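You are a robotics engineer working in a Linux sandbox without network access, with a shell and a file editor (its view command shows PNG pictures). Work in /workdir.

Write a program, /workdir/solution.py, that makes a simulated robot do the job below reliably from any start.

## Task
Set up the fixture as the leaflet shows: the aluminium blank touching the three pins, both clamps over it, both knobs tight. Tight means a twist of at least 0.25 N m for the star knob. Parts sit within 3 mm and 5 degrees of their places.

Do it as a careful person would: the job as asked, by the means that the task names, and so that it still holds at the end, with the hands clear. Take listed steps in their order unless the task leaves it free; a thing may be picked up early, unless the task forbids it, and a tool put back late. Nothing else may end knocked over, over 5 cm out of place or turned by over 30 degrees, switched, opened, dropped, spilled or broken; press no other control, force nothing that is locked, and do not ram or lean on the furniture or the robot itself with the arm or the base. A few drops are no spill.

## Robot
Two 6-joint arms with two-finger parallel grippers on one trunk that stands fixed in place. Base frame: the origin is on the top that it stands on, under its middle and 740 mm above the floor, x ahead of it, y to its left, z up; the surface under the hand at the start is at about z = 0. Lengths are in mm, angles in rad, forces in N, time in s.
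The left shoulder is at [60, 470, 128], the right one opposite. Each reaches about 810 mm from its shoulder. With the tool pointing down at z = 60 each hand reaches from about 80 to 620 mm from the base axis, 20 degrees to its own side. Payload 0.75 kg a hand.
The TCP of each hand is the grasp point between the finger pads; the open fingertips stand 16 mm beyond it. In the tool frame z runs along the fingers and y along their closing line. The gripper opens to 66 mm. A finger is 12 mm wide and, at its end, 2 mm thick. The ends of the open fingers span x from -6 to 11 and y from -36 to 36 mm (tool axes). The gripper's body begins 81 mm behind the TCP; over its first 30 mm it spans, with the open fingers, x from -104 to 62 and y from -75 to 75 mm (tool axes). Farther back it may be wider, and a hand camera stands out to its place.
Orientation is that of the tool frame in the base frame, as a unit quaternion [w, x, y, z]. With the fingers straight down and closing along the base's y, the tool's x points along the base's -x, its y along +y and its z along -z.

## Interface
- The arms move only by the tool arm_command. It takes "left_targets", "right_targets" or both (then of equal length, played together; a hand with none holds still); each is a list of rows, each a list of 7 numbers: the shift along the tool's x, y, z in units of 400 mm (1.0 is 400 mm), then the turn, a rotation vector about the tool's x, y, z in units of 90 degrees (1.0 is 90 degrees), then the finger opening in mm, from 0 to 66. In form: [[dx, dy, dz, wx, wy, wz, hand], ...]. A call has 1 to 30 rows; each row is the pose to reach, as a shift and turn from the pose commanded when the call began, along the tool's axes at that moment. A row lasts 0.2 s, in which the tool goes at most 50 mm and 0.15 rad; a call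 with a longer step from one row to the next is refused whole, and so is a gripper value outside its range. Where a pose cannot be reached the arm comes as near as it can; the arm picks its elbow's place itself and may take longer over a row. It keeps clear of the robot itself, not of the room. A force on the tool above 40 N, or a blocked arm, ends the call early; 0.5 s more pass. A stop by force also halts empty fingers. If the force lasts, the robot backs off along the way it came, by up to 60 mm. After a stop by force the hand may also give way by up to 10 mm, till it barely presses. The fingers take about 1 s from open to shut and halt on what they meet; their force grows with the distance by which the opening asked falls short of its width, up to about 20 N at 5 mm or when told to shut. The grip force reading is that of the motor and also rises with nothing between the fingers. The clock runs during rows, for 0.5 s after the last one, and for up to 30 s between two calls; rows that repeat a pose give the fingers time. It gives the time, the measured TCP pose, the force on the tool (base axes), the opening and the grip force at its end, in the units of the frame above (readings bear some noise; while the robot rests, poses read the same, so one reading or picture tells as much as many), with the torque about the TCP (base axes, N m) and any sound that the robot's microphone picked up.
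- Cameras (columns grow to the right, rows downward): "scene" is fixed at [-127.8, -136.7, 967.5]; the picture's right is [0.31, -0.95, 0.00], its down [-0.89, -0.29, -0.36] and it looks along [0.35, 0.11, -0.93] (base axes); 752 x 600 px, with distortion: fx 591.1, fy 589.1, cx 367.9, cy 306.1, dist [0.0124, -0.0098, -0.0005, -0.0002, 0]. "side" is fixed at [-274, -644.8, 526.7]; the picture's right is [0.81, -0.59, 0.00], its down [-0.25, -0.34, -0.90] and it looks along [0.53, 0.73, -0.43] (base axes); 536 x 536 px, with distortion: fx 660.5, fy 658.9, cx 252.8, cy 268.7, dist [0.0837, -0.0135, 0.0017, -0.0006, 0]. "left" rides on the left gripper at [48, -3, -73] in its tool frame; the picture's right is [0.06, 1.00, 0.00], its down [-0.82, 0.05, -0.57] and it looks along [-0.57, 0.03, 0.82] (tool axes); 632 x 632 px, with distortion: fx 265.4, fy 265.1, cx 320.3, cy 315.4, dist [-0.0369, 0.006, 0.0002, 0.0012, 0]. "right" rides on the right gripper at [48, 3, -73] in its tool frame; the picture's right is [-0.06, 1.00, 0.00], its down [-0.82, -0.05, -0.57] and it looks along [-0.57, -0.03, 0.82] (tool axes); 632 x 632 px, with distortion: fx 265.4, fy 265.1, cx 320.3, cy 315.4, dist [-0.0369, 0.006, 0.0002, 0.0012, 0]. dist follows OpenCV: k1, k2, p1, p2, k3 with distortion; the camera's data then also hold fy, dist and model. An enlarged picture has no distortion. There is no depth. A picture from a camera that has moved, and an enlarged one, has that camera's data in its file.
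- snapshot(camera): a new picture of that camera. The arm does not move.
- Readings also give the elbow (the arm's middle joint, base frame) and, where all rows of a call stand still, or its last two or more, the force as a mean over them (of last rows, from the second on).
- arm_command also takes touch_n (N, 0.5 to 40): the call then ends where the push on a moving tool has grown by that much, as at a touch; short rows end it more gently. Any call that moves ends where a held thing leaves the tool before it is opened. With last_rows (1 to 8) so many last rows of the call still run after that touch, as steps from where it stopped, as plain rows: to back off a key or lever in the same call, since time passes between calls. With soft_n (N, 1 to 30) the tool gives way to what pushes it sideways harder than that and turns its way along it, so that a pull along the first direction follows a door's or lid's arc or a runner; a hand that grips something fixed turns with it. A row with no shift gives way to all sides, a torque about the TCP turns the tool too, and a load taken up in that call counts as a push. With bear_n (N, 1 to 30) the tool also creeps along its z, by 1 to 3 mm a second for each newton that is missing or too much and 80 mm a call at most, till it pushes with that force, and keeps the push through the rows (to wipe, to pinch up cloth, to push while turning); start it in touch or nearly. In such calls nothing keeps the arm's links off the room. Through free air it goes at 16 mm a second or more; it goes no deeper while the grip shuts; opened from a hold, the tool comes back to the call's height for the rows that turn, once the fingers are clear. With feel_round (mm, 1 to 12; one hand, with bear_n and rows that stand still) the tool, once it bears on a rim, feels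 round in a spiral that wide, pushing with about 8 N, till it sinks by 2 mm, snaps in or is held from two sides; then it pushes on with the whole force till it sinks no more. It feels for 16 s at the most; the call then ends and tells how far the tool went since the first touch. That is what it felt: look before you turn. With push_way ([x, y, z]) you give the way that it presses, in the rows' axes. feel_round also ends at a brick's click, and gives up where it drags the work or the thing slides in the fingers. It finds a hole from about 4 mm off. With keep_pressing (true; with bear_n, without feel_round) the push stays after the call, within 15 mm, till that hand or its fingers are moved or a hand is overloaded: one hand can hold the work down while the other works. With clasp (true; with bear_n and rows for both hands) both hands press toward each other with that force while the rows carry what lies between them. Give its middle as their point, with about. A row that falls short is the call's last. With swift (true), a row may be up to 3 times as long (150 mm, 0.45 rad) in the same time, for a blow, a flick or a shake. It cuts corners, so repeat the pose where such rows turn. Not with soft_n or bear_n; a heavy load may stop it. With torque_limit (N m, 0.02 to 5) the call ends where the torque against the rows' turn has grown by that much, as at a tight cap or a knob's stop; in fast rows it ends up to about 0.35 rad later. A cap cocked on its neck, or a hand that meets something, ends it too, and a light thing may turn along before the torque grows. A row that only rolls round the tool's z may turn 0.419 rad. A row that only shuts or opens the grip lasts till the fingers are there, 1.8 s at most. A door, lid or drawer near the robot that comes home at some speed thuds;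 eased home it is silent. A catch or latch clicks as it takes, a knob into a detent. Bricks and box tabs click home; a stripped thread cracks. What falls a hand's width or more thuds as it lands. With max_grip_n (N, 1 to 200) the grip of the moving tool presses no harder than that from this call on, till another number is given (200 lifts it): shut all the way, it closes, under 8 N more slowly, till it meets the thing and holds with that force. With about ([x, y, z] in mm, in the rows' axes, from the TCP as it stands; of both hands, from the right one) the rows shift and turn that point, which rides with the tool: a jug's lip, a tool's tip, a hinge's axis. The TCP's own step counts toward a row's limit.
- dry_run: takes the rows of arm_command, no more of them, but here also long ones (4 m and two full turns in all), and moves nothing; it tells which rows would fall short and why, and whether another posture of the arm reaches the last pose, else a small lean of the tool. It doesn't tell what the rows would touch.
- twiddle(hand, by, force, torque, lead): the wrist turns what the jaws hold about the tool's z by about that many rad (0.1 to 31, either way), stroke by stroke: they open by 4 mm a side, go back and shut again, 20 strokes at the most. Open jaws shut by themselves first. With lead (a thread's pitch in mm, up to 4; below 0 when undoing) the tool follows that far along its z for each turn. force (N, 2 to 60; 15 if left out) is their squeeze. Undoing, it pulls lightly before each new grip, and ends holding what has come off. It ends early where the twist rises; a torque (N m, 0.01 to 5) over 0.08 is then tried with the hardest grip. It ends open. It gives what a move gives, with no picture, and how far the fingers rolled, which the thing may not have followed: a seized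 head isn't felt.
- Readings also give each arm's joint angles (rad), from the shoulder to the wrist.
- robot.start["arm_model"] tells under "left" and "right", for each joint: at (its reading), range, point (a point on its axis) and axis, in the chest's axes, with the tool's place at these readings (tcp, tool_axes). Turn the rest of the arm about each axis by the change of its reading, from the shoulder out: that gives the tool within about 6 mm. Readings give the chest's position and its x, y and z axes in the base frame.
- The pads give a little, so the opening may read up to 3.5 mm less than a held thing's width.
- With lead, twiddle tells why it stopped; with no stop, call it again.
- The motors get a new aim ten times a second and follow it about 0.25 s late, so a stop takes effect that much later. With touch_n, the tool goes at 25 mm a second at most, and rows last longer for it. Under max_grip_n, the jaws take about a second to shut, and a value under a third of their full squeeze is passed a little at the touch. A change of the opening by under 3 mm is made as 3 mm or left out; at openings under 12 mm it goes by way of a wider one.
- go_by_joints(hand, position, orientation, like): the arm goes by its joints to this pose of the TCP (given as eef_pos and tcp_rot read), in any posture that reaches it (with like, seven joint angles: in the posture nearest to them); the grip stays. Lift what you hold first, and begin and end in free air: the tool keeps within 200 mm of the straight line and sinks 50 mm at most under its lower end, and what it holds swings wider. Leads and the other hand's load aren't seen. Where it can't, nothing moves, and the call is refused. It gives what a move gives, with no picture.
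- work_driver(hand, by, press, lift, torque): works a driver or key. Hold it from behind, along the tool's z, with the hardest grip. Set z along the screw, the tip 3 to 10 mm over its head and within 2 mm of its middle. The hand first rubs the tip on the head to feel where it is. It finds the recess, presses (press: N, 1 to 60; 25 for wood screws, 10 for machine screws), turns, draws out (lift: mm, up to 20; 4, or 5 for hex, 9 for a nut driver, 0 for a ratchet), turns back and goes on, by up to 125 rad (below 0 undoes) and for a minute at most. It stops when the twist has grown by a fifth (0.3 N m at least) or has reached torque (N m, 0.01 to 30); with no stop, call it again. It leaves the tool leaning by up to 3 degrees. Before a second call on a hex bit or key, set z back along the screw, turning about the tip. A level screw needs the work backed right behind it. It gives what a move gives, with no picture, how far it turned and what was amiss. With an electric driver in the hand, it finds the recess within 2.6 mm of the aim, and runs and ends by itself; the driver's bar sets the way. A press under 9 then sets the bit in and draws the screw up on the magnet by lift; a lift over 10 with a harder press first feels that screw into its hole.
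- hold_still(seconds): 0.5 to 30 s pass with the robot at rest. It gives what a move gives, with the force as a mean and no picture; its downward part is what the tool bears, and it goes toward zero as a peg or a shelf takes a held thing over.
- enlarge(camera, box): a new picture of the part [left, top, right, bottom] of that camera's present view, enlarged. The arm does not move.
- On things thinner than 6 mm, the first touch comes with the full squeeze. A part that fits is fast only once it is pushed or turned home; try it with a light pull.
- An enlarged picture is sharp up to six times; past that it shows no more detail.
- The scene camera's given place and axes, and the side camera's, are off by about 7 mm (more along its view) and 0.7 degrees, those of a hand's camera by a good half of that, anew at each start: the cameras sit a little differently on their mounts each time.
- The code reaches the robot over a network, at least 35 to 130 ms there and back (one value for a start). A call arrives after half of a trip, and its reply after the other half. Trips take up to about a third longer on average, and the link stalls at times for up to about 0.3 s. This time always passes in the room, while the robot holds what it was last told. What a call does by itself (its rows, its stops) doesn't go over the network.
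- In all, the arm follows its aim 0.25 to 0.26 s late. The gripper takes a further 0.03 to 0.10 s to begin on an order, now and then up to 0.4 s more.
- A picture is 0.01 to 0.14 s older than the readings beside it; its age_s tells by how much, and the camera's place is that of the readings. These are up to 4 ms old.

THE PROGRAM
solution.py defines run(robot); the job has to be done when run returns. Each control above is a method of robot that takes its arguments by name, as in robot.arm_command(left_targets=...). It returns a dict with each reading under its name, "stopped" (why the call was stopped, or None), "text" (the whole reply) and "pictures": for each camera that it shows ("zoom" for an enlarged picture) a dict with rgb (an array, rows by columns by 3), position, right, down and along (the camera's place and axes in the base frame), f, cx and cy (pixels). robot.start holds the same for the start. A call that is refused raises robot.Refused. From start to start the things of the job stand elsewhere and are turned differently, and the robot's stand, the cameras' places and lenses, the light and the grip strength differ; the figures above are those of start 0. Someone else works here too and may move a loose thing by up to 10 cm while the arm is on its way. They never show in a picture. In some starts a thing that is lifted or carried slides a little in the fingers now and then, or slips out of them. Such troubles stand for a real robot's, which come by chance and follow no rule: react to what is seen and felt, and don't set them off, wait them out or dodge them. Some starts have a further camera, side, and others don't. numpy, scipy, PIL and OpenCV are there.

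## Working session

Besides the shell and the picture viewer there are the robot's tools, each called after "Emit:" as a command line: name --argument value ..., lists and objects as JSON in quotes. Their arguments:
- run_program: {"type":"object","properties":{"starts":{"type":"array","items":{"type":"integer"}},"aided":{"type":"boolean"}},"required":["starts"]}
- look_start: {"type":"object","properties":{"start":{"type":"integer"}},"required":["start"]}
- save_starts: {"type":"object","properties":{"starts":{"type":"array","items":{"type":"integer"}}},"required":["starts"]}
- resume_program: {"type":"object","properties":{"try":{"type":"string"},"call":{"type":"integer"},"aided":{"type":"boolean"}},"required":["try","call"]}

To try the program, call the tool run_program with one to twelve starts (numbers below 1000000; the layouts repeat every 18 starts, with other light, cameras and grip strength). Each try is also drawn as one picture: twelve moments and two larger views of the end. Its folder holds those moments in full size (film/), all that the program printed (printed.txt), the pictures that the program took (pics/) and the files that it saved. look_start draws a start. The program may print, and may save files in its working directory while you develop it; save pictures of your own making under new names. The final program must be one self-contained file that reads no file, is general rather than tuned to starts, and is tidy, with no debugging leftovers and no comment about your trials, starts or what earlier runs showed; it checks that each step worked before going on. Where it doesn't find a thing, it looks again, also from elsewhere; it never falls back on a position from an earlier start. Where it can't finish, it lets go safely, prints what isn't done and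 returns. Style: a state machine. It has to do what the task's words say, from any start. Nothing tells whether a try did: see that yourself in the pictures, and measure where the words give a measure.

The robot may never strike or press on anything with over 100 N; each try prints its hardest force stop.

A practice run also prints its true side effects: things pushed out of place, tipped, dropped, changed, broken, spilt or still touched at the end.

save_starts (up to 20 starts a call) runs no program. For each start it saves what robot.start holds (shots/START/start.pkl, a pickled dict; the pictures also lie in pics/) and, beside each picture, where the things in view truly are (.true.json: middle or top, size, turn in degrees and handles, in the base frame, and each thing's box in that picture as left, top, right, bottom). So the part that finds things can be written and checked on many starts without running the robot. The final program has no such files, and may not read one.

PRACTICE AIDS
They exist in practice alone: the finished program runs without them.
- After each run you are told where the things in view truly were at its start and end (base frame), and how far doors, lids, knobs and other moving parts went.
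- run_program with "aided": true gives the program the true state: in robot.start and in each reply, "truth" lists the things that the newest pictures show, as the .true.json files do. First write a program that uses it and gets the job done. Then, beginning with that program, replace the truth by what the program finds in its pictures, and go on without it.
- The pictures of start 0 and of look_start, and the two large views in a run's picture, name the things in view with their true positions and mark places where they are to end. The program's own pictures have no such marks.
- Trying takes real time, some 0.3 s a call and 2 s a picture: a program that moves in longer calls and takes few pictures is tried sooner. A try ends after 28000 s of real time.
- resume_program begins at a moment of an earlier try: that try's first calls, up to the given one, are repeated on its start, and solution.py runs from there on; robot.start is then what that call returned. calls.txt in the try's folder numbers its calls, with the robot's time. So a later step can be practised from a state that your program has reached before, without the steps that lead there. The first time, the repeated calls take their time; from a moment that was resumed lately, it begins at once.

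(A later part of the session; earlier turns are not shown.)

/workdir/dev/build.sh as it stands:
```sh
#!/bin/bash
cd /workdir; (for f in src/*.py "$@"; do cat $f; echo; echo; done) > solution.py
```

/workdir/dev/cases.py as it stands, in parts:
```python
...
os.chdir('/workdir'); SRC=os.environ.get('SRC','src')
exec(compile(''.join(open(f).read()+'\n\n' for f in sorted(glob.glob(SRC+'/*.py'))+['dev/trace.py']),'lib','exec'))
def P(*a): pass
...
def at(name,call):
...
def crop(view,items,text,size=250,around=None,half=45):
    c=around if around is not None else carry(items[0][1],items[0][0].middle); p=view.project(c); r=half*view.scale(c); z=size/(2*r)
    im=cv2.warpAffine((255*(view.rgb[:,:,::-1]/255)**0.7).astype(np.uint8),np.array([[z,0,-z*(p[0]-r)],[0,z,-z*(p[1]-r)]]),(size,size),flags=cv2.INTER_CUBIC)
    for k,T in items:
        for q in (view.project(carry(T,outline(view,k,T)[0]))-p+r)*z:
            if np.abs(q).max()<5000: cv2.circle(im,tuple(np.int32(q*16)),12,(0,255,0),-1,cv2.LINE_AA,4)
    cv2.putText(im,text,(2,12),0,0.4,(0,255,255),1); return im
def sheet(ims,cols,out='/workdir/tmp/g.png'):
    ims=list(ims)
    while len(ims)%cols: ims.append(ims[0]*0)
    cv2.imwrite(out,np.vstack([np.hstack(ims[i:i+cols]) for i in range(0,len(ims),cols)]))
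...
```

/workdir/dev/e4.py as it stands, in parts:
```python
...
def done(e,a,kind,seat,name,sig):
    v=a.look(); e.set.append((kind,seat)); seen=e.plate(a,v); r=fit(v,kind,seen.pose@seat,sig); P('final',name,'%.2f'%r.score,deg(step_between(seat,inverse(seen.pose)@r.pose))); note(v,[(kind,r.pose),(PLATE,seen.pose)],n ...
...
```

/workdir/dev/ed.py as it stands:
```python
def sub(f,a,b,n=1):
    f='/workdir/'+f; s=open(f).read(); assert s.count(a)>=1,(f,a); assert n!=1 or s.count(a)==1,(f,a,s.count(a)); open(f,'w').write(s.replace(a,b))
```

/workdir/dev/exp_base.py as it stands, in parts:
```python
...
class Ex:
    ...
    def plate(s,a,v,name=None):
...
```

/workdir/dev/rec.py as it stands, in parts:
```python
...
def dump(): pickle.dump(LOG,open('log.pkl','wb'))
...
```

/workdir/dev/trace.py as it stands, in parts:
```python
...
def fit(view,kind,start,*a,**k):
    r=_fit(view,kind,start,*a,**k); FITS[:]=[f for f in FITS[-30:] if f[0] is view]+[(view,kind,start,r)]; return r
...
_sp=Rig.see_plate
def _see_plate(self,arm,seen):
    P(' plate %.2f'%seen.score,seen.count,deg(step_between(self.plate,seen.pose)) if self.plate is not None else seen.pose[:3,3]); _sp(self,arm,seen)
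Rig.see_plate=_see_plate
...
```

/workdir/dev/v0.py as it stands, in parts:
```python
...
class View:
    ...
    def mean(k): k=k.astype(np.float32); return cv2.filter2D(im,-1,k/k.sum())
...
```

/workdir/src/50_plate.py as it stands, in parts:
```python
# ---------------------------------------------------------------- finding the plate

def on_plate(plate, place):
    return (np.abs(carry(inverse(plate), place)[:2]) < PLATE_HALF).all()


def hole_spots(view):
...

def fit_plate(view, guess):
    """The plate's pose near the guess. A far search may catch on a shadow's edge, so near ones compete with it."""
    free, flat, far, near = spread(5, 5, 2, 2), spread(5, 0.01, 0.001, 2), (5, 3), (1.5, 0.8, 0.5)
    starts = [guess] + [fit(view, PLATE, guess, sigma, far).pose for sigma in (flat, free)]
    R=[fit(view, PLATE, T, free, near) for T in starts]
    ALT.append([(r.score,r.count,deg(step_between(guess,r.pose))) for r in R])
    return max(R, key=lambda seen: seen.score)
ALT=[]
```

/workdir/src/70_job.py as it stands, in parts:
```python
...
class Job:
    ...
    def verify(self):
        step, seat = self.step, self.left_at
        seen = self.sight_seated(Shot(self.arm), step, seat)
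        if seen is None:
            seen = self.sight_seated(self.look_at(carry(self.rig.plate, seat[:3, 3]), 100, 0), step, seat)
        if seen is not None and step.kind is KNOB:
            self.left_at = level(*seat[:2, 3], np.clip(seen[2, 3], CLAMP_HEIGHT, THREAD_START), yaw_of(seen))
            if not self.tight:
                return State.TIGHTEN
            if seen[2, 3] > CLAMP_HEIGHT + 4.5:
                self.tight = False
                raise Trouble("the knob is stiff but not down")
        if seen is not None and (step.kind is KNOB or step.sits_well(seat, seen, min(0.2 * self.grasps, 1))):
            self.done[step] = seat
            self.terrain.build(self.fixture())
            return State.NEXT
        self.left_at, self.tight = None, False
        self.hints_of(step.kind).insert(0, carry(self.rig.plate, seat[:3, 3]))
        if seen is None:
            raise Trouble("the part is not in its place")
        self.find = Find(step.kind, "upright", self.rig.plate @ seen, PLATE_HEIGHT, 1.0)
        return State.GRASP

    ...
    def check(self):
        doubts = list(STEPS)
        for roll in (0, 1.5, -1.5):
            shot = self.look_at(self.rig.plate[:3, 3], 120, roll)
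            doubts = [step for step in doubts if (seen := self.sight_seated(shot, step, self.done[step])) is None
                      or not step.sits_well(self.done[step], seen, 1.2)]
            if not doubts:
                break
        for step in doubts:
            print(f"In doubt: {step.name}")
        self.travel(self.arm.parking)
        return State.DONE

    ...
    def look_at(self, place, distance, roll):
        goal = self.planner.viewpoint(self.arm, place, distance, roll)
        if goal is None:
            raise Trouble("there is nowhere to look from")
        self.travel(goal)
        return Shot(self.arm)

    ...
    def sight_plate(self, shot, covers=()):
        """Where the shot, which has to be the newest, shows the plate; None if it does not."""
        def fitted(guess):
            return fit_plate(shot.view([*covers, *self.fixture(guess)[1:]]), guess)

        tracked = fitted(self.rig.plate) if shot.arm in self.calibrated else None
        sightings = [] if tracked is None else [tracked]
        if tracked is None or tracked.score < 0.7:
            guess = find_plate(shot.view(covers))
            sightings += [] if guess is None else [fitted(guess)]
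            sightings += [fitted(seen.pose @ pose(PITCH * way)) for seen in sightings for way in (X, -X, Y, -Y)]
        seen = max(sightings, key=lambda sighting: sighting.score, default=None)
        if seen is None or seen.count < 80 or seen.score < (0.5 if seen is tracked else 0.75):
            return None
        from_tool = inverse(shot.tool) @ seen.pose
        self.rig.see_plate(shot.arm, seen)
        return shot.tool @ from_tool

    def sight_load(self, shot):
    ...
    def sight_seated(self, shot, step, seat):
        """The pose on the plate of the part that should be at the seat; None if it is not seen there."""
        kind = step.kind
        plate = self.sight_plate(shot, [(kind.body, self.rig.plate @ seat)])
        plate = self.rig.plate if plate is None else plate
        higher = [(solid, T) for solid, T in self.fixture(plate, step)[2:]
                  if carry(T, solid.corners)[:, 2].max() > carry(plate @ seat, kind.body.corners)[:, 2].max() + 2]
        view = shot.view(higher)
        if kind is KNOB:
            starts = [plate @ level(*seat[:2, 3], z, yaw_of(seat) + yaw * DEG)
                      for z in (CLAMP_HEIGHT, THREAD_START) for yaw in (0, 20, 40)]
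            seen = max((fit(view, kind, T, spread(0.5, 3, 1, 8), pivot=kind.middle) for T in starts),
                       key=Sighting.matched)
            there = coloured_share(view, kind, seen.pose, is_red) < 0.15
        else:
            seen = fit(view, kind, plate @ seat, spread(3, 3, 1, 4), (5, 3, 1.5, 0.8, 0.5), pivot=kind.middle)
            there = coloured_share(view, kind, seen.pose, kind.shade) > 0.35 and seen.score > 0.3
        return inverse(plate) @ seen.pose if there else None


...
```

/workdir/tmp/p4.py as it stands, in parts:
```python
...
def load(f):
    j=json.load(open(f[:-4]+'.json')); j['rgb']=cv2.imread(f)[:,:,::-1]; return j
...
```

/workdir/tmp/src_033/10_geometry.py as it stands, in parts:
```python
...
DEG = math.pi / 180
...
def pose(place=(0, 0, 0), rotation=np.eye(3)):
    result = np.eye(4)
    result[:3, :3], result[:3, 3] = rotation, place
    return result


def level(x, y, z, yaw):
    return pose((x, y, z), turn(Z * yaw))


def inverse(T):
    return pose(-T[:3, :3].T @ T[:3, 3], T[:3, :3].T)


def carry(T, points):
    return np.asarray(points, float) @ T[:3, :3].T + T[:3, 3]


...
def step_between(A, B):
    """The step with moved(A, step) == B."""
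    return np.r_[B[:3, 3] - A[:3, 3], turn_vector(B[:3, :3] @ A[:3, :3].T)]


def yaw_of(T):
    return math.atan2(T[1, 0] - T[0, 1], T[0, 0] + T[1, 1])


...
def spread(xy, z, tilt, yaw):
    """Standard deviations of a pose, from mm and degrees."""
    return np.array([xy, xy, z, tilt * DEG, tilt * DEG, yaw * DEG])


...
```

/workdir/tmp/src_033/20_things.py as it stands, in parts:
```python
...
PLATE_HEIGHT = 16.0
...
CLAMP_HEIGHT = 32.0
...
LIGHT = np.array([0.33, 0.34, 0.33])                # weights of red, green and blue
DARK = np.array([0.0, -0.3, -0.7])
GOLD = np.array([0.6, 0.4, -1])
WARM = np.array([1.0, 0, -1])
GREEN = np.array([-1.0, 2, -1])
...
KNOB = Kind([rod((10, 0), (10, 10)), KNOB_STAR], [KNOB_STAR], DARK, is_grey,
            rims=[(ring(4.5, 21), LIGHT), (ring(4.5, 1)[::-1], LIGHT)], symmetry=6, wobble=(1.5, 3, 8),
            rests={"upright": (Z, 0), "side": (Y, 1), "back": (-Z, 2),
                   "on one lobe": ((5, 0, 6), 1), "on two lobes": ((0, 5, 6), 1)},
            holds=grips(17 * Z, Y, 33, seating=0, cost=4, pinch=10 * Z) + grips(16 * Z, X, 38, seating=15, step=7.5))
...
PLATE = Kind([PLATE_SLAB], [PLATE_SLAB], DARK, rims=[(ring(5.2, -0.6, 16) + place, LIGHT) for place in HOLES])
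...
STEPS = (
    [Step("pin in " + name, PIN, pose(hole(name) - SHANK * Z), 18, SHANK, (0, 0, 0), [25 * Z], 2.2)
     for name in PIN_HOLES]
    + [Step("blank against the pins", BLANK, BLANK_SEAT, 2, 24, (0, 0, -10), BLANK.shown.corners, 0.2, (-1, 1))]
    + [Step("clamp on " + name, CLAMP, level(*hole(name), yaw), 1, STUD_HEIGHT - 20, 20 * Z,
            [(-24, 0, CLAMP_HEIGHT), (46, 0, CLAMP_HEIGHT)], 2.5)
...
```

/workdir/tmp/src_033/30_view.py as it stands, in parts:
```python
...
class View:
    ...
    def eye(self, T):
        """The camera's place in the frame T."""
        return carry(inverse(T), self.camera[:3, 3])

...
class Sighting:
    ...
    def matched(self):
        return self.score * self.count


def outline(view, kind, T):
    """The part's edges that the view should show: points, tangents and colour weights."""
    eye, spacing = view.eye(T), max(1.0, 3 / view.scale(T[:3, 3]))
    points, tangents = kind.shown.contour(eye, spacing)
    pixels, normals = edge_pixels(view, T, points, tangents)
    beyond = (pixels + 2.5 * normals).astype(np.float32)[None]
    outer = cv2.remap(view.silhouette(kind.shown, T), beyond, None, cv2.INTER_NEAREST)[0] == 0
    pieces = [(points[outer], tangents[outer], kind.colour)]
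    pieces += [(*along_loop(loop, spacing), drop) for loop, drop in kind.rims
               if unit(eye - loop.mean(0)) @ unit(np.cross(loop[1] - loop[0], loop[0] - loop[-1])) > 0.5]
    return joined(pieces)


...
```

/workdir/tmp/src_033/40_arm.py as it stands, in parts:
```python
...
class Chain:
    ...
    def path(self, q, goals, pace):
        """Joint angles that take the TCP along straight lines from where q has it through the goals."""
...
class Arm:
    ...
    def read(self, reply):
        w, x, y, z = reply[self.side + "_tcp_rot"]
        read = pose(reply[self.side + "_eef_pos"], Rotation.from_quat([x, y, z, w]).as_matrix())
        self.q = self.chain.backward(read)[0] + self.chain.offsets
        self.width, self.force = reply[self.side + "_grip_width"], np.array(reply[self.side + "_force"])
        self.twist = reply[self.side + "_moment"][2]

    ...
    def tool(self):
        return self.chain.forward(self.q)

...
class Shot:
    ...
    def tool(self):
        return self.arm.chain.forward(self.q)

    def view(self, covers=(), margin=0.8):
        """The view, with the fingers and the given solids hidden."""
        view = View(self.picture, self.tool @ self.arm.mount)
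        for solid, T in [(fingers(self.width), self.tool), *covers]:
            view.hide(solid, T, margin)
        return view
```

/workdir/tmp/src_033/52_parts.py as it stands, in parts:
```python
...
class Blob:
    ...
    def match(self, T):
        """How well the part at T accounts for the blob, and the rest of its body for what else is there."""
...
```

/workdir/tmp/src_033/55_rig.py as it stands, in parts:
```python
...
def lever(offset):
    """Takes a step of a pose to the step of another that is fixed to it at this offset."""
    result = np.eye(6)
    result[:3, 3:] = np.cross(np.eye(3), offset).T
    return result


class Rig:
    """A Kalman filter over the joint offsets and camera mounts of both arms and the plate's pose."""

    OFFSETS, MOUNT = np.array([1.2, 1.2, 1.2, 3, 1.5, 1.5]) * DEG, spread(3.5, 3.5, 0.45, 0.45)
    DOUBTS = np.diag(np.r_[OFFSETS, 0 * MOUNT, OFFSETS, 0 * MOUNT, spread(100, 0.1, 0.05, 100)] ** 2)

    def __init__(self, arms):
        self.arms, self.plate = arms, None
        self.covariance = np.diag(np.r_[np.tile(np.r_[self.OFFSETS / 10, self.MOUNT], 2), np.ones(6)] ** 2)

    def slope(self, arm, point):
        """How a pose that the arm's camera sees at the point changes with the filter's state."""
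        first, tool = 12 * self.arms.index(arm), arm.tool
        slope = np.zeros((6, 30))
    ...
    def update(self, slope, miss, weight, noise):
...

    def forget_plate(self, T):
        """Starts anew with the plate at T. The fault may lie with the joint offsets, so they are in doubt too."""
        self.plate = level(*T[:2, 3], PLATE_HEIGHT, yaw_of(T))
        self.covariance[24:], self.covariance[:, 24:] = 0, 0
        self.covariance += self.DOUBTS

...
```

```bash
cd /workdir && python3 - <<'EOF'
exec(open('/workdir/dev/ed.py').read())
s=open('src/50_plate.py').read()
s=s[:s.index('def fit_plate')]+'''def fit_plate(view, guess):
    """The plate's pose near the guess. A wide search may catch on a shadow's edge, so it has to do clearly better."""
    free, flat, wide, narrow = spread(5, 5, 2, 2), spread(5, 0.01, 0.001, 2), (5, 3), (1.5, 0.8, 0.5)
    slid = fit(view, PLATE, guess, flat, wide).pose
    fits = [fit(view, PLATE, T, free, steps) for T, steps in ((guess, narrow), (slid, narrow), (guess, wide + narrow))]
    return fits[np.argmax([seen.score - 0.03 * k for k, seen in enumerate(fits)])]
'''
open('src/50_plate.py','w').write(s)
sub('src/55_rig.py','''    DOUBTS = np.diag(np.r_[OFFSETS, 0 * MOUNT, OFFSETS, 0 * MOUNT, spread(100, 0.1, 0.05, 100)] ** 2)
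''','''    SLIDING = np.diag(np.r_[np.zeros(24), spread(100, 0.1, 0.05, 100)] ** 2)
    STRAYING = np.diag(np.r_[OFFSETS, 0 * MOUNT, OFFSETS, 0 * MOUNT, np.zeros(6)] ** 2)
''')
s=open('src/55_rig.py').read()
s=s[:s.index('    def forget_plate')]+'''    def forget_plate(self, T, doubts):
        """Starts anew with the plate at T."""
        self.plate = level(*T[:2, 3], PLATE_HEIGHT, yaw_of(T))
        self.covariance[24:], self.covariance[:, 24:] = 0, 0
        self.covariance += doubts

    def see_plate(self, arm, seen):
        """Takes in a sighting of the plate. Tells whether it was believed.

        One that lies far off means that the plate has slid. Only a plain one casts doubt on the joint offsets too.
        """
        place = seen.pose[:3, 3]
        slope = self.slope(arm, place)
        slope[:, 24:] = -np.eye(6)
        arm_noise = lever(place - arm.tool[:3, 3]) * spread(0.5, 0.5, 0.2, 0.1)
        noise = arm_noise @ arm_noise.T

        def far_off(covariance):
            expected = slope @ covariance @ slope.T + noise + np.linalg.inv(seen.weight + np.eye(6) / 1e4)
            miss = step_between(self.plate, seen.pose)
            return miss @ np.linalg.solve(expected, miss) > 50

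        if self.plate is None or far_off(self.covariance):
            plain = seen.score >= PLAIN_PLATE
            if not plain and far_off(self.covariance + self.SLIDING):
                return False
            self.forget_plate(seen.pose, self.SLIDING + plain * self.STRAYING)
        self.update(slope, step_between(self.plate, seen.pose), seen.weight, noise)
        return True
'''
open('src/55_rig.py','w').write(s)
sub('src/50_plate.py','''finding the plate

''','''finding the plate

PLAIN_PLATE = 0.75                                  # the share of its edges that shows in a plain sighting


''')
sub('src/70_job.py','''(0.5 if seen is tracked else 0.75):
            return None
        from_tool = inverse(shot.tool) @ seen.pose
        self.rig.see_plate(shot.arm, seen)
        return shot.tool @ from_tool
''','''(0.5 if seen is tracked else PLAIN_PLATE):
            return None
        from_tool = inverse(shot.tool) @ seen.pose
        return shot.tool @ from_tool if self.rig.see_plate(shot.arm, seen) else None
''')
sub('dev/trace.py',"else seen.pose[:3,3]); _sp(self,arm,seen)","else seen.pose[:3,3]); return _sp(self,arm,seen)")
EOF
grep -n "PLAIN" src/52_parts.py | head -3
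sed -n '/== CHECK/,$p' runs/033_start335/out.txt | cut -c1-170 | grep -v ' plate'; grep 'seated knob' runs/033_start335/out.txt | cut -c1-170
(python3 dev/plates.py a '033_start*' '025_start8*' '028_start*' > tmp/a.txt &
python3 dev/plates.py b '03[12]_start*' '026_start*' > tmp/b.txt; wait); cat tmp/a.txt tmp/b.txt
```

```text
5:PLAIN = 0.62                                        # the score of a part that is seen well from close by
[654] == CHECK  right t=1021
[657]  seated pin in A2 0.71 share 0.66 [ 0.3  0.4 -0.5  0.2  0.1 -0.1] z -13.5 True
[657]  seated pin in A4 0.63 share 0.70 [-0.   0.  -0.5 -0.   0.1  0.1] z -13.5 True
[657]  seated pin in B1 0.65 share 0.53 [ 0.2  0.6 -0.7  0.1 -0.   0.1] z -13.7 True
[657]  seated blank against the pins 1.00 share 0.99 [ 0.3  0.8 -0.4 -0.1 -0.2 -0.1] z 9.6 True
[657]  seated clamp on D3 0.98 share 1.00 [ 0.2  0.1 -0.9  0.5 -0.4  0.2] z -0.9 True
[657]  seated clamp on B6 1.00 share 1.00 [ 0.3 -0.2 -0.1 -0.2 -0.  -0.3] z -0.1 True
[657]  seated knob tight on D3 0.42 share 0.01 [-0.2  0.1 -0.5  0.1 -0.   3.8] z 31.5 True
[657]  seated knob tight on B6 0.23 share 0.01 [ 0.4 -0.5  4.6 -0.  -0.   2.1] z 43.6 False
[660]  seated knob tight on B6 0.35 share 0.00 [ 0.2 -0.5  6.  -0.1  0.1  1.6] z 45.0 False
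[664]  seated knob tight on B6 0.38 share 0.06 [ 0.3 -0.1  2.1  0.1 -0.1 -3.5] z 41.1 False
[666] cpu 94
[473]  seated knob tight on D3 0.59 share 0.00 [-0.1  0.1  0.  -0.1 -0.1 -3.6] z 39.0 True
[540]  seated knob tight on D3 0.26 share 0.07 [-0.3  0.1 -2.6 -0.1 -0.1  1.3] z 36.4 False
[585]  seated knob tight on B6 0.48 share 0.02 [-0.1  0.1  0.6 -0.  -0.2  0.3] z 39.6 True
[654]  seated knob tight on B6 0.44 share 0.01 [-0.1 -0.4 -2.5  0.2  0.1  1.6] z 29.5 True
[657]  seated knob tight on D3 0.42 share 0.01 [-0.2  0.1 -0.5  0.1 -0.   3.8] z 31.5 True
[657]  seated knob tight on B6 0.23 share 0.01 [ 0.4 -0.5  4.6 -0.  -0.   2.1] z 43.6 False
[660]  seated knob tight on B6 0.35 share 0.00 [ 0.2 -0.5  6.  -0.1  0.1  1.6] z 45.0 False
[664]  seated knob tight on B6 0.38 share 0.06 [ 0.3 -0.1  2.1  0.1 -0.1 -3.5] z 41.1 False
025_start81 n 47 no 0 mean 0.823 
025_start82 n 45 no 0 mean 0.849 
025_start84 n 47 no 0 mean 0.814 
025_start86 n 47 no 1 mean 0.792 
025_start88 n 45 no 0 mean 0.757 
025_start89 n 46 no 0 mean 0.841 
028_start200 n 45 no 0 mean 0.837 
028_start201 n 45 no 0 mean 0.865 
028_start202 n 45 no 0 mean 0.789 
028_start203 n 45 no 0 mean 0.817 
028_start204 n 47 no 0 mean 0.843 
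028_start205 n 45 no 0 mean 0.845 
028_start206 n 46 no 0 mean 0.880 
028_start207 n 47 no 0 mean 0.803 
028_start208 n 47 no 0 mean 0.779 
028_start80 n 45 no 0 mean 0.856 
033_start316 n 46 no 0 mean 0.882 
033_start333 n 45 no 0 mean 0.770 
033_start334 n 45 no 0 mean 0.849 
033_start335 n 47 no 0 mean 0.837 
033_start336 n 46 no 0 mean 0.817 
033_start337 n 45 no 0 mean 0.851 
033_start338 n 56 no 0 mean 0.824 
033_start339 n 46 no 0 mean 0.866 
033_start340 n 45 no 0 mean 0.815 
033_start341 n 19 no 0 mean 0.826 374:0.89/185/2.7/0.3
026_start74 n 47 no 0 mean 0.845 464:0.87/333/2.1/0.2F 576:0.84/264/3.2/0.2
026_start75 n 45 no 0 mean 0.848 
026_start76 n 46 no 0 mean 0.798 
026_start77 n 45 no 1 mean 0.821 
026_start80 n 18 no 0 mean 0.875 161:0.96/473/27.9/0.4F 395:0.91/279/30.4/0.1F
026_start83 n 45 no 0 mean 0.841 
026_start85 n 45 no 0 mean 0.862 
026_start87 n 46 no 0 mean 0.842 
026_start90 n 46 no 0 mean 0.812 
026_start97 n 45 no 0 mean 0.838 
031_start301 n 45 no 0 mean 0.849 
031_start302 n 49 no 0 mean 0.828 
031_start303 n 45 no 0 mean 0.861 
031_start304 n 45 no 1 mean 0.801 
031_start305 n 47 no 0 mean 0.828 
031_start306 n 46 no 1 mean 0.828 
031_start307 n 47 no 0 mean 0.840 
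031_start308 n 47 no 0 mean 0.843 
031_start309 n 45 no 0 mean 0.857 
031_start310 n 46 no 0 mean 0.808 
032_start311 n 45 no 0 mean 0.803 
032_start312 n 45 no 0 mean 0.835 
032_start313 n 46 no 0 mean 0.859 
032_start314 n 45 no 0 mean 0.850 
032_start315 n 47 no 0 mean 0.827 
032_start316 n 45 no 0 mean 0.875 
032_start317 n 45 no 0 mean 0.858 
032_start318 n 46 no 0 mean 0.798 
032_start320 n 46 no 1 mean 0.798 
032_start322 n 46 no 0 mean 0.855 
```

```bash
cd /workdir && cat > tmp/s6.py <<'EOF'
exec(open('/workdir/dev/cases.py').read())
ims=[]
run='033_start335'
for call,st in ((473,6),(540,6),(585,7),(654,7),(657,7),(660,7),(664,7),(657,6)):
    J,s,v=at(run,call); st=STEPS[st]; seat=J.done.get(st,J.left_at)
    T=J.sight_seated(s,st,seat); print(call,T[:3,3])
    ims.append(crop(s.view(),[(KNOB,J.rig.plate@T)],str(call),size=440,around=carry(J.rig.plate@seat,[0,0,16]),half=42))
sheet(ims,4)
EOF
python3 tmp/s6.py; cat > tmp/s7.py <<'EOF'
import glob,re,numpy as np
A={'loose':[],'tight':[],'check':[]}
for f in sorted(glob.glob('runs/02[2358]_start*/out.txt')+glob.glob('runs/026_start*/out.txt')+glob.glob('runs/03[1-9]_start*/out.txt')):
    last='';st=''
    for l in open(f):
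        m=re.match(r'\[(\d+)\] == (\w+)',l)
        if m: last,st=st,m.group(2)
        m=re.match(r'\[(\d+)\]  seated knob tight on \w+ ([\d.]+) .* z ([-\d.]+)',l)
        if m: A['check' if st=='CHECK' else 'tight' if last=='TIGHTEN' else 'loose'].append((float(m.group(3)),float(m.group(2)),f.split('/')[1][:3]+'_'+f.split('start')[1].split('/')[0]+':'+m.group(1)))
for k,v in A.items():
    v.sort(); z=np.array([a[0] for a in v]); print(k,len(v),np.percentile(z,[0,5,25,50,75,95,100]),'score',np.percentile([a[1] for a in v],[0,5,50]),v[:4],v[-5:])
EOF
python3 tmp/s7.py
```

```text
473 [-15.1  -45.1   39.02]
540 [-15.1  -45.33  36.55]
585 [74.88 14.91 39.53]
654 [75.43 14.87 29.53]
657 [74.9  14.95 30.75]
660 [75.44 15.18 45.01]
664 [75.13 15.35 41.13]
657 [-15.07 -45.24  31.49]
loose 164 [35.   37.7  38.4  38.75 39.   39.3  39.8 ] score [0.22   0.3215 0.57  ] [(35.0, 0.44, '025_72:542'), (36.0, 0.28, '028_208:405'), (36.1, 0.4, '033_316:428'), (36.6, 0.31, '028_207:419')] [(39.5, 0.71, '031_304:400'), (39.6, 0.48, '033_335:585'), (39.6, 0.5, '026_90:502'), (39.8, 0.57, '026_77:364'), (39.8, 0.67, '028_203:379')]
tight 149 [28.8  30.18 31.1  31.5  31.9  32.92 36.5 ] score [0.12 0.19 0.4 ] [(28.8, 0.2, '025_78:629'), (29.2, 0.28, '025_73:612'), (29.2, 0.35, '033_333:531'), (29.5, 0.44, '033_335:654')] [(33.5, 0.27, '023_68:515'), (34.0, 0.2, '026_76:500'), (35.2, 0.25, '032_317:437'), (36.4, 0.26, '033_335:540'), (36.5, 0.19, '031_310:459')]
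check 166 [ 0.     7.175 31.2   31.45  31.7   38.5   45.   ] score [0.     0.1925 0.49  ] [(0.0, 0.0, '028_208:614'), (0.0, 0.2, '031_307:636'), (0.0, 0.41, '032_315:555'), (0.0, 0.52, '032_315:552')] [(41.1, 0.38, '033_335:664'), (43.6, 0.23, '033_335:657'), (44.0, 0.29, '028_204:546'), (44.9, 0.45, '028_204:549'), (45.0, 0.35, '033_335:660')]
```

View /workdir/tmp/g.png

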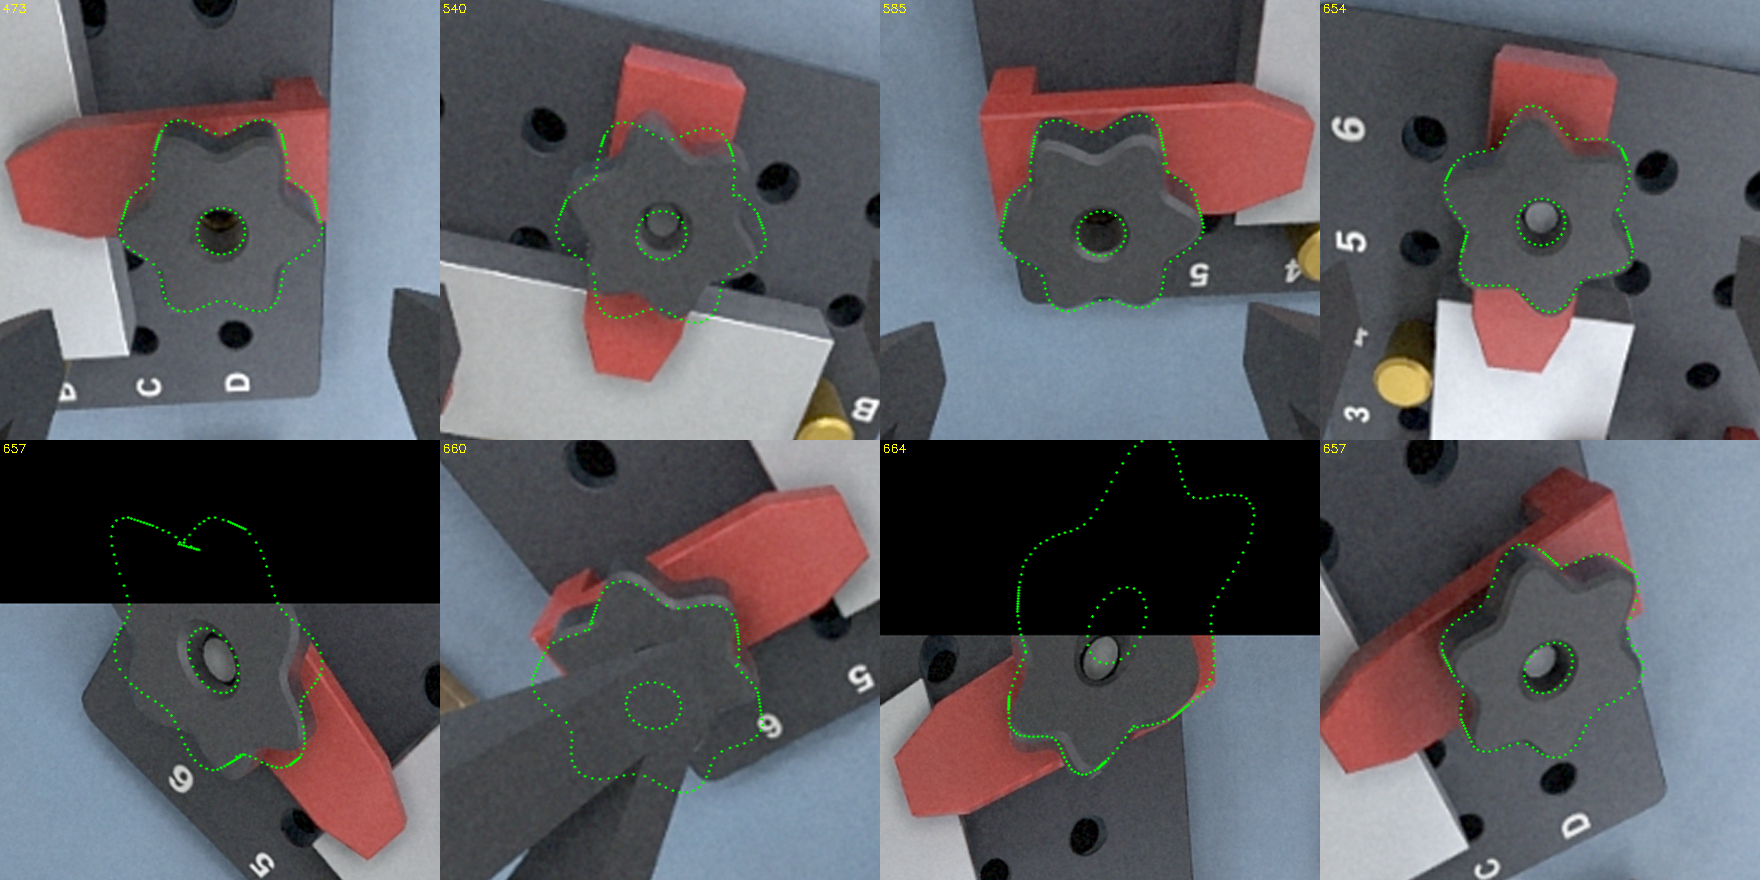

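```bash
cd /workdir && cat > tmp/s8.py <<'EOF'
exec(open('/workdir/dev/cases.py').read())
import re
COL={'dark':DARK,'light':-LIGHT,'red':np.array([-0.5,-0.2,-0.3]),'red2':np.array([-0.6,-0.3,-0.4])}
out=[]
for run in sorted(r for g in sys.argv[2:] for r in glob.glob('runs/'+g)):
    run=run.split('/')[1]
    if not os.path.exists('runs/%s/log.pkl'%run): continue
    last=st=''
    for l in open('runs/%s/out.txt'%run):
        m=re.match(r'\[(\d+)\] == (\w+)',l)
        if m: last,st=st,m.group(2)
        m=re.match(r'\[(\d+)\]  seated knob tight on (\w+) ',l)
        if not m: continue
        call=int(m.group(1)); step=STEPS[6+(m.group(2)=='B6')]
        J,s,v=at(run,call); seat=J.done.get(step,J.left_at)
        plate=J.sight_plate(s,[(KNOB.body,J.rig.plate@seat)]); J.sight_plate=lambda *a:plate
        row={}
        for n,c in COL.items():
            KNOB.colour=c; T=J.sight_seated(s,step,seat); seen=max(FITS[-6:],key=lambda f:f[3].matched())[3]
            row[n]=(np.nan if T is None else T[2,3],seen.score,np.nan if T is None else yaw_of(T)/DEG%60)
        out.append((run,call,'check' if st=='CHECK' else 'tight' if last=='TIGHTEN' else 'loose',row))
pickle.dump(out,open('tmp/knobz_%s.pkl'%sys.argv[1],'wb'))
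EOF
(python3 tmp/s8.py a '033_start*' '025_start*' '028_start*' & python3 tmp/s8.py b '03[12]_start*' '026_start*'; wait)
cat > tmp/s9.py <<'EOF'
import pickle,numpy as np
np.set_printoptions(precision=2,suppress=True,linewidth=200)
R=pickle.load(open('tmp/knobz_a.pkl','rb'))+pickle.load(open('tmp/knobz_b.pkl','rb'))
for k in ('loose','tight','check'):
    for n in R[0][3]:
        A=np.array([r[3][n] for r in R if r[2]==k]); print(k,n,len(A),'nan',np.isnan(A[:,0]).sum(),np.nanpercentile(A[:,0],[0,2,10,50,90,98,100]),'score',np.percentile(A[:,1],[0,5,50]))
EOF
python3 tmp/s9.py
```

```text
loose dark 130 nan 0 [35.14 36.3  37.96 38.76 39.18 39.49 39.79] score [0.22 0.31 0.58]
loose light 130 nan 0 [35.96 36.39 37.93 38.59 39.07 39.43 39.5 ] score [0.42 0.46 0.64]
loose red 130 nan 0 [35.15 36.43 37.74 38.53 39.02 39.37 39.47] score [0.42 0.46 0.66]
loose red2 130 nan 0 [35.63 36.5  37.92 38.56 39.08 39.4  39.8 ] score [0.42 0.47 0.67]
tight dark 115 nan 0 [28.78 29.31 30.71 31.53 32.27 35.49 40.06] score [0.11 0.19 0.39]
tight light 115 nan 0 [28.8  29.25 30.63 31.4  31.96 32.3  32.45] score [0.22 0.31 0.51]
tight red 115 nan 0 [28.83 29.26 30.47 31.32 31.9  32.18 32.44] score [0.24 0.34 0.52]
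tight red2 115 nan 0 [28.97 29.26 30.42 31.36 31.91 32.43 32.65] score [0.28 0.35 0.53]
check dark 129 nan 8 [29.89 30.23 31.   31.46 32.35 42.83 45.01] score [0.  0.2 0.5]
check light 129 nan 8 [29.78 30.22 30.83 31.37 31.81 32.33 40.31] score [0.   0.33 0.58]
check red 129 nan 8 [29.83 30.25 30.73 31.37 31.77 32.21 32.56] score [0.   0.38 0.6 ]
check red2 129 nan 8 [29.76 30.03 30.72 31.35 31.77 32.15 39.4 ] score [0.   0.39 0.62]
```

```bash
cd /workdir && grep -n "\.colour\b" src/*.py; python3 - <<'EOF'
exec(open('/workdir/dev/ed.py').read())
sub('src/30_view.py','def outline(view, kind, T):','def outline(view, kind, T, colour=None):')
sub('src/30_view.py','pieces = [(points[outer], tangents[outer], kind.colour)]','pieces = [(points[outer], tangents[outer], kind.colour if colour is None else colour)]')
sub('src/20_things.py','GOLD = np.array([0.6, 0.4, -1])\n','DARK_ON_RED = np.array([-0.5, -0.2, -0.3])\nGOLD = np.array([0.6, 0.4, -1])\n')
sub('src/70_job.py','''            seen = max((fit(view, kind, T, spread(0.5, 3, 1, 8), pivot=kind.middle) for T in starts),
''','''            edges = functools.partial(outline, colour=DARK_ON_RED)
            seen = max((fit(view, kind, T, spread(0.5, 3, 1, 8), pivot=kind.middle, edges=edges) for T in starts),
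''')
sub('src/70_job.py','if seen[2, 3] > CLAMP_HEIGHT + 4.5:','if seen[2, 3] > CLAMP_HEIGHT + 3.5:')
sub('src/70_job.py','''            shot = self.look_at(self.rig.plate[:3, 3], 120, roll)
''','''            middle = np.mean([carry(self.done[step], step.kind.middle) for step in doubts], 0)
            shot = self.look_at(carry(self.rig.plate, middle), 120, roll)
''')
EOF
cat src/65_plan.py src/60_terrain.py
```

```text
src/20_things.py:70:        self.body, self.shown, self.colour, self.shade = Solid(*stacks), Solid(*shown), np.array(colour), shade
src/30_view.py:92:    pieces = [(points[outer], tangents[outer], kind.colour)]
# ---------------------------------------------------------------- planning

MOST_TILT = 66 * DEG
HOVER = 17.0                                        # how high a load is carried over what is under it
RELAY_COST = 5.0                                    # of putting a part down to take it anew
SPOTS = np.array(list(itertools.product(range(110, 471, 20), range(-380, 381, 20))), float)
GRIPPER_POINTS = GRIPPER.frame(10)


@functools.cache
def hand_points(opening):
    """Points on the fingers and the gripper, and the distance that each is to keep beyond the bare minimum."""
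    pads = oblong(-6, 11, -opening / 2 - 2, opening / 2 + 2, 16)
    points = np.r_[fingers(opening).frame(4), pads, GRIPPER_POINTS]
    return points, np.where(points[:, 2] < -55, 8.0, 0.0)


def lowest(T, opening):
    """The height of the hand's lowest point, with the tool at T."""
    return (hand_points(opening)[0] @ T[2, :3]).min() + T[2, 3]


def leaning(T, opening):
    """The cost of the tool's lean; infinite if it is too much, or takes the hand down to the table."""
    points, margins = hand_points(opening)
    tilt = angle_between(T[:3, 2], -Z)
    if tilt > MOST_TILT or (points @ T[2, :3] + T[2, 3] - margins).min() < 0:
        return math.inf
    return 1.2 * (tilt / (30 * DEG)) ** 2


def off_floor(T, opening, floor):
    """The tool pose, a little higher if the fingertips would touch the floor."""
    return up(T, min(max(floor + 2.5 - lowest(T, opening), 0), 7))


def holds(kind, T):
    """The grips that can be laid on a part at T, as (grip, the part's spin, the slope of the closing line)."""
    for grip, spin in itertools.product(kind.grips, kind.spins):
        _, slant, steepness = grip.held[:3, :3] @ (T[2, :3] @ spin[:3, :3])
        if abs(slant) < 0.4 and -steepness > math.cos(MOST_TILT):
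            yield grip, spin, slant


def stances(kind, now, spin, grip):
    """The ways to put a part down that the grip allows, as (cost of what is left to do, (rest, stance))."""
    choices = {rest: stance @ spin if rest == now else stance for rest, stance in kind.rests.items()
               if rest == now or kind.turnovers[rest] < kind.turnovers[now]}
    costs = [3 * RELAY_COST * kind.turnovers[rest] + leaning(up(stance @ inverse(grip.held), 5), grip.release)
             for rest, stance in choices.items()]
    return cheapest(costs, choices.items())


def crowding(clearance):
    return 10 * math.exp(-clearance / 2.5) if clearance > 0 else 10 - max(2 * clearance, 0.2 * clearance - 8)


def stretch(arm, places):
    """A rough cost of working at these places with the arm."""
    distance = length(places - arm.chain.shoulder[:2])
    return np.exp((distance - 560) / 30) + np.exp((230 - distance) / 30)


class Planner:
    """Chooses poses and ways for the hands by their costs."""

    def __init__(self, arms, rig, terrain):
        self.arms, self.rig, self.terrain = arms, rig, terrain

    def floor(self, place):
        return PLATE_HEIGHT if on_plate(self.rig.plate, place) else 0.0

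    def effort(self, arm, T, opening, rise=35.0):
        """How awkward it is to come down to the tool pose from `rise` above it; infinite if it cannot be."""
        lean = leaning(T, opening)
        if lean == math.inf:
            return math.inf
        q, spare = arm.chain.backward(up(T, rise))
        if spare < 5 or arm.chain.room(q) < 0.12 or q[4] < 0.25:
            return math.inf
        points, margins = hand_points(opening)
        points = carry(T, points)
        firm, loose = ((Terrain.clearance(maps, points) - margins).min()
                       for maps in (self.terrain.firm, self.terrain.loose))
        if firm < -2:
            return math.inf
        return (lean + crowding(loose) + 10 * (firm < 0) + 2 * math.exp(-spare / 25)
                + 3 * math.exp((170 - length(arm.chain.outward(T))) / 30) + 0.4 * q[3] ** 2 + 0.3 * (q[5] / 2.5) ** 4)

    def viewpoint(self, arm, place, distance, roll):
        """A tool pose from which the camera looks down on the place, with about that roll."""
        aside = unit(np.cross(place - arm.chain.shoulder, Z))
        rotations = [turn(aside * tilt * DEG) @ down(yaw * DEG)
                     for tilt in (0, 15, 30, -15, -30) for yaw in range(0, 360, 20)]
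        poses = [pose(place - rotation @ [30, 0, distance], rotation) for rotation in rotations]
        costs = [self.effort(arm, T, OPEN, 0) + 0.5 * abs(arm.chain.backward(T)[0][5] - roll) for T in poses]
        return next((T for _, T in cheapest(costs, poses)[:8] if arm.reaches(T)), None)

    def seats(self, arm, step, grip, held):
        """The step's seats that the arm can take the part to, as (cost, seat), the best first."""
        costs, plate = [], self.rig.plate
        end_on = step.kind is PIN and angle_between(carry(inverse(held), arm.mount[:3, 3]), Z) < 18 * DEG
        for seat in step.seats:
            T = plate @ seat @ inverse(held)
            facing = T[:3, 0] @ (plate[:3, 3] - T[:3, 3]) / 80
            costs.append(self.effort(arm, T, grip.release, step.entry + HOVER) + 0.3 * (1 - facing) + 3 * end_on)
        return cheapest(costs, step.seats)

    def seat_costs(self, step):
        """The cost of seating the part, for each arm and each grip that can."""
        return {(arm, grip): cost for arm in self.arms for grip in step.kind.grips if grip.seats
                for cost, _ in self.seats(arm, step, grip, grip.held)[:1]}

    def outlook(self, step, rest, stance, receiver):
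        """A function that gives the cost of going on with the part, once it is put down in that stance on a spot."""
        kind, seat = step.kind, self.rig.plate @ step.seats[0]
        if kind.turnovers[rest] < 1:
            return lambda spot: 0.2 * abs(wrap(yaw_of(spot @ stance) - yaw_of(seat), 2 * math.pi / len(step.seats)))
        takes = [(off_floor(stance @ spin @ inverse(grip.held), grip.opening, 0), grip.opening)
                 for grip, spin, slant in holds(kind, stance) if abs(slant) < 0.1 and not grip.cost
                 and any(other != rest for _, (other, _) in stances(kind, rest, spin, grip))]
        takes = [(T, opening) for T, opening in takes if leaning(T, opening) < math.inf]
        return lambda spot: min([30.0] + [self.effort(receiver, spot @ T, opening) for T, opening in takes])

    def put_down(self, step, plan, held, choices):
        """The tool pose that puts the part on a free place, handy for the receiver; None if there is none."""
        arm, receiver = plan.arm, plan.receiver
        merits = (np.maximum(step.kind.radius + 35 - self.terrain.space[cells(SPOTS)], 0) / 6
                  + stretch(receiver, SPOTS) + stretch(arm, SPOTS) / 4 + length(SPOTS - arm.tool[:2, 3]) / 500)
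        free = [k for k in np.argsort(merits) if self.terrain.space[cells(SPOTS[k])] > step.kind.radius + 8]
        spots = [(merits[k], level(*SPOTS[k], 0, yaw * DEG)) for k in free[:48:2] for yaw in range(0, 360, 30)]
        for _, (rest, stance) in choices:
            outlook, tool = self.outlook(step, rest, stance, receiver), stance @ inverse(held)
            costs = [merit + self.effort(arm, up(spot @ tool, 5), plan.grip.release) for merit, spot in spots]
            costs = [cost if cost == math.inf else cost + outlook(spot) for cost, (_, spot) in zip(costs, spots)]
            for _, (_, spot) in cheapest(costs, spots)[:4]:
                if arm.reaches(spot @ tool):
                    return spot @ tool
        return None

    def grasp(self, step, find, shunned):
        """The best way to take the part, to its seat or else to a better place; None if there is none."""
        seating = self.seat_costs(step)
        if not seating:
            return None
        (seater, _), least = min(seating.items(), key=lambda item: item[1])
        ways, costs, turns_over = [], [], find.kind.turnovers[find.rest] >= 1
        for grip, spin, slant in holds(find.kind, find.pose):
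            choices = stances(find.kind, find.rest, spin, grip)
            for arm, opening in itertools.product(self.arms, (grip.opening, grip.release)):
                plan = Plan(arm, grip, opening, find, spin, choices, arm if turns_over else seater)
                cost = (self.effort(arm, plan.goal, opening) + grip.cost + 2 * (opening < grip.opening)
                        + 10 * slant ** 2 + 4 * sum(map(plan.like, shunned)))
                ways += [(plan, [])] + [(plan, [choice]) for choice in choices]
                costs += [cost + seating.get((arm, grip), math.inf)]
                costs += [cost + RELAY_COST + least + left for left, _ in choices]
        for _, (plan, choice) in cheapest(costs, ways)[:40]:
            plan.direct = not choice
            if plan.arm.reaches(plan.goal) and (
                    plan.direct or self.put_down(step, plan, plan.grip.held, choice) is not None):
                return plan
        return None

    def free_rolls(self, arm, T):
        """The least and the most roll of the widest range that the hand can turn through at the tool pose."""
        def free(roll):
            return self.effort(arm, arm.chain.rolled(T, roll), SCREWING.opening, 20) < math.inf

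        runs = [list(run) for is_free, run in itertools.groupby(np.arange(*arm.chain.limits[5], 0.1), free) if is_free]
        return max(((run[0], run[-1]) for run in runs), key=np.ptp, default=(0, 0))

    def route(self, arm, goal, load):
        """The poses that lead to the goal. `load`, the points of what is held, goes low and round the clutter."""
        points, margins = hand_points(arm.opening or 30.0)
        points, margins = np.r_[points, load], np.r_[margins, np.zeros(len(load))]
        chain, best = arm.chain, (math.inf, None)
        for cost, stops, height in self.detours(arm, goal):
            if cost > best[0]:
                break
            poses = [arm.tool] + [chain.forward(q) for q in chain.path(arm.q, [*stops, goal], 30.0)]
            poses = self.lifted(arm, poses, points, height, len(load) > 0) + [goal]
            for T, before in zip(poses, [arm.tool] + poses):
                (q, spare), placed = chain.backward(T), carry(T, points)
                clearance = (np.minimum(Terrain.clearance(self.terrain.loose, placed), placed[:, 2]) - margins).min()
                cost += (max(10 - clearance, 0) ** 2 + 3000 * max(0.05 - chain.room(q), 0) + 10 * max(-spare, 0)
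                         + 2 * max(160 - length(chain.outward(T)), 0))
                if len(load):
                    cost += length((T - before)[:3, 3]) * placed[-len(load):, 2].min() / 250
            best = min(best, (cost, poses), key=lambda way: way[0])
        return best[1]

    @staticmethod
    def detours(arm, goal):
        """Ways to the goal, as (cost, stops on the way, least height), the cheapest first."""
        chain, start = arm.chain, arm.tool
        ends = [chain.backward(T)[0] for T in (start, goal)]
        half = pose((start + goal)[:3, 3] / 2, chain.forward(np.mean(ends, 0))[:3, :3])
        aside = unit(np.cross((goal - start)[:3, 3], Z))
        outward = unit((half[:3, 3] - chain.shoulder) * [1, 1, 0] + 60 * X)
        hub = chain.backward(pose(chain.shoulder * [1, 1, 0] + 330 * outward + 150 * Z, down(0)))[0]
        ways = [(0, []), (30, [chain.forward(np.r_[hub[:5], q[5]]) for q in ends])]
        ways += [(abs(shift) / 20, [shifted(half, shift * aside)]) for shift in (-150, -100, -50, 50, 100, 150)]
        return sorted(((cost + height / 10, stops, height) for cost, stops in ways for height in (0, 130, 200)),
                      key=lambda way: way[0])

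    def lifted(self, arm, poses, points, height, low):
        """The poses raised to the height, and by ramps over what lies on the table. If `low`, no higher than that."""
        tops = np.clip(self.terrain.loose[RADII == 15][0], 0, 80) + HOVER
        heights = np.array([(tops[cells(placed)] - placed[:, 2]).max() + T[2, 3]
                            for T in poses for placed in [carry(T, points)]])
        kept = [0, -1] if low else slice(None)
        heights[kept] = np.maximum(heights, [T[2, 3] for T in poses])[kept]
        way = np.r_[0, np.cumsum(length(np.diff([T[:2, 3] for T in poses], axis=0)) + 5)]
        heights = np.maximum((heights - 0.7 * np.abs(way - way[:, None])).max(1), height)
        return [self.at_height(arm, T, z) for T, z in zip(poses, heights)]

    @staticmethod
    def at_height(arm, T, height):
        """The pose at that height, drawn in as far as it takes to reach it."""
        T = up(T, height - T[2, 3])
        return shifted(T, -1.2 * max(4 - arm.chain.backward(T)[1], 0) * unit(arm.chain.outward(T)))


class Plan:
    """A way to take a part. `goal` is the tool's pose; unless `direct`, the part is put down on the way."""

    def __init__(self, arm, grip, opening, find, spin, stances, receiver):
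        self.arm, self.grip, self.opening = arm, grip, opening
        self.direct, self.stances, self.receiver = True, stances, receiver
        self.aim(find, spin)

    def aim(self, find, spin):
        self.part = find.pose @ spin
        self.goal = off_floor(self.part @ inverse(self.grip.held), self.opening, find.floor)

    def follow(self, find):
        """Keeps the grip, for the part as it is seen now."""
        self.aim(find, min(find.kind.spins, key=lambda spin: length(step_between(self.part, find.pose @ spin)[3:])))

    def like(self, other):
        step = step_between(self.goal, other.goal)
        return self.arm is other.arm and length(step[:3]) < 25 and length(step[3:]) < 25 * DEG


def cheapest(costs, things):
    """The things of finite cost, as (cost, thing), the cheapest first."""
    return sorted(((cost, thing) for cost, thing in zip(costs, things) if cost < math.inf), key=lambda pair: pair[0])
# ---------------------------------------------------------------- what is in the way

CELL = 2.0
MAP_CORNER = np.array([-160.0, -720.0])
MAP_PLACES = np.stack(np.meshgrid(np.arange(470), np.arange(720), indexing="ij"), -1) * CELL + MAP_CORNER
CLUTTER_HEIGHT = 38.0                               # assumed for whatever is not the bare table
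LEAFLET_ZONE, LEAFLET_SLOPE, LEAFLET_HEIGHT = 400.0, 2.0, 270.0
POST = ((55, 45), (46, 70), (34, 110), (26, 600))   # the radius and height of each tier
ARM_BASE = ((105, 20), (65, 80), (48, 170))
RADII = np.array([-4, -2, 0, 2, 4, 7, 10, 15, 22])  # the clearances that are told apart
NOTHING = -100.0


def disc(radius):
    size = 2 * round(radius / CELL) + 1
    return cv2.getStructuringElement(cv2.MORPH_ELLIPSE, (size, size))


def grown(heights, radius):
    return (cv2.dilate if radius > 0 else cv2.erode)(heights, disc(abs(radius)))


def cells(points):
    index = np.round((np.asarray(points)[..., :2] - MAP_CORNER) / CELL).astype(int)
    return tuple(np.moveaxis(np.clip(index, 0, np.array(MAP_PLACES.shape[:2]) - 1), -1, 0))


class Terrain:
    """Height maps of the table: `firm` has what is known, `loose` also whatever was not seen to be bare."""

    def __init__(self, arms):
        self.clutter = np.ones(MAP_PLACES.shape[:2], bool)
        self.robot = np.full(self.clutter.shape, NOTHING, np.float32)
        for centre, tiers in [(np.zeros(2), POST)] + [(arm.chain.shoulder[:2], ARM_BASE) for arm in arms]:
            for radius, height in tiers:
                self.robot[length(MAP_PLACES - centre) < radius] = height
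        self.build([])

    def see(self, view, known, around=None):
        """Clears what shows as bare table or as a known solid. Around a place, a close view also adds clutter."""
        bare = is_table(*view.tones)
        for solid, T in known:
            bare |= cv2.dilate(view.silhouette(solid, T), disc(5 * view.scale(T[:3, 3]))) > 0
        shown = np.where(view.hidden > 0, 0, np.where(bare, 1, 2)).astype(np.uint8)
        places = np.dstack([MAP_PLACES, np.zeros(self.clutter.shape)])
        pixels = np.clip(view.project(places), -1e4, 1e4).astype(np.float32)
        shown = cv2.remap(shown, pixels, None, cv2.INTER_NEAREST)
        shown[unit(view.camera[:3, 3] - places)[..., 2] < 0.55] = 0
        if around is not None:
            shown[length(MAP_PLACES - around[:2]) > 90] = 0
            self.clutter |= cv2.morphologyEx((shown == 2).astype(np.uint8), cv2.MORPH_OPEN, disc(2)) > 0
        self.clutter &= shown != 1

    def build(self, known):
        """Makes the maps, with a copy grown by each of the radii. Broad clutter at the back is a leaflet."""
        clutter = cv2.morphologyEx(self.clutter.astype(np.uint8), cv2.MORPH_OPEN, disc(2))
        back = clutter * (MAP_PLACES[..., 0] > LEAFLET_ZONE)
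        self.leaflets = cv2.morphologyEx(back, cv2.MORPH_OPEN, np.ones((65, 65), np.uint8)) > 0
        rise = np.minimum(np.cumsum(self.leaflets, 0) * CELL * LEAFLET_SLOPE + 20, LEAFLET_HEIGHT)
        firm = np.maximum(self.robot, np.where(self.leaflets, rise, NOTHING)).astype(np.float32)
        for corners in (carry(T, piece) for solid, T in known for piece in solid.pieces):
            hull = cv2.convexHull(np.stack(cells(corners)[::-1], -1).astype(np.int32))
            firm = np.maximum(firm, cv2.fillConvexPoly(np.full_like(firm, NOTHING), hull, corners[:, 2].max()))
        loose = np.maximum(firm, np.where(clutter & ~self.leaflets, CLUTTER_HEIGHT, NOTHING)).astype(np.float32)
        self.firm, self.loose = (np.array([grown(heights, radius) for radius in RADII]) for heights in (firm, loose))
        self.space = CELL * cv2.distanceTransform((loose < 0).astype(np.uint8), cv2.DIST_L2, 5)

    def height(self, place):
        return self.firm[RADII == 0][0][cells(place)]

    @staticmethod
    def clearance(maps, points):
        """How far each point is from anything on the maps; below 0, how deep it is in it."""
        return np.minimum(RADII[:, None], points[:, 2] - maps[(slice(None), *cells(points))]).max(0)
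```

```bash
cd /workdir && dev/build.sh dev/trace.py && python3 -c "import ast;ast.parse(open('solution.py').read())" && rm -rf runs/0[01]*_start*/pics runs/02*_start*/pics; du -sh runs
```

```text
9.3G	runs
```

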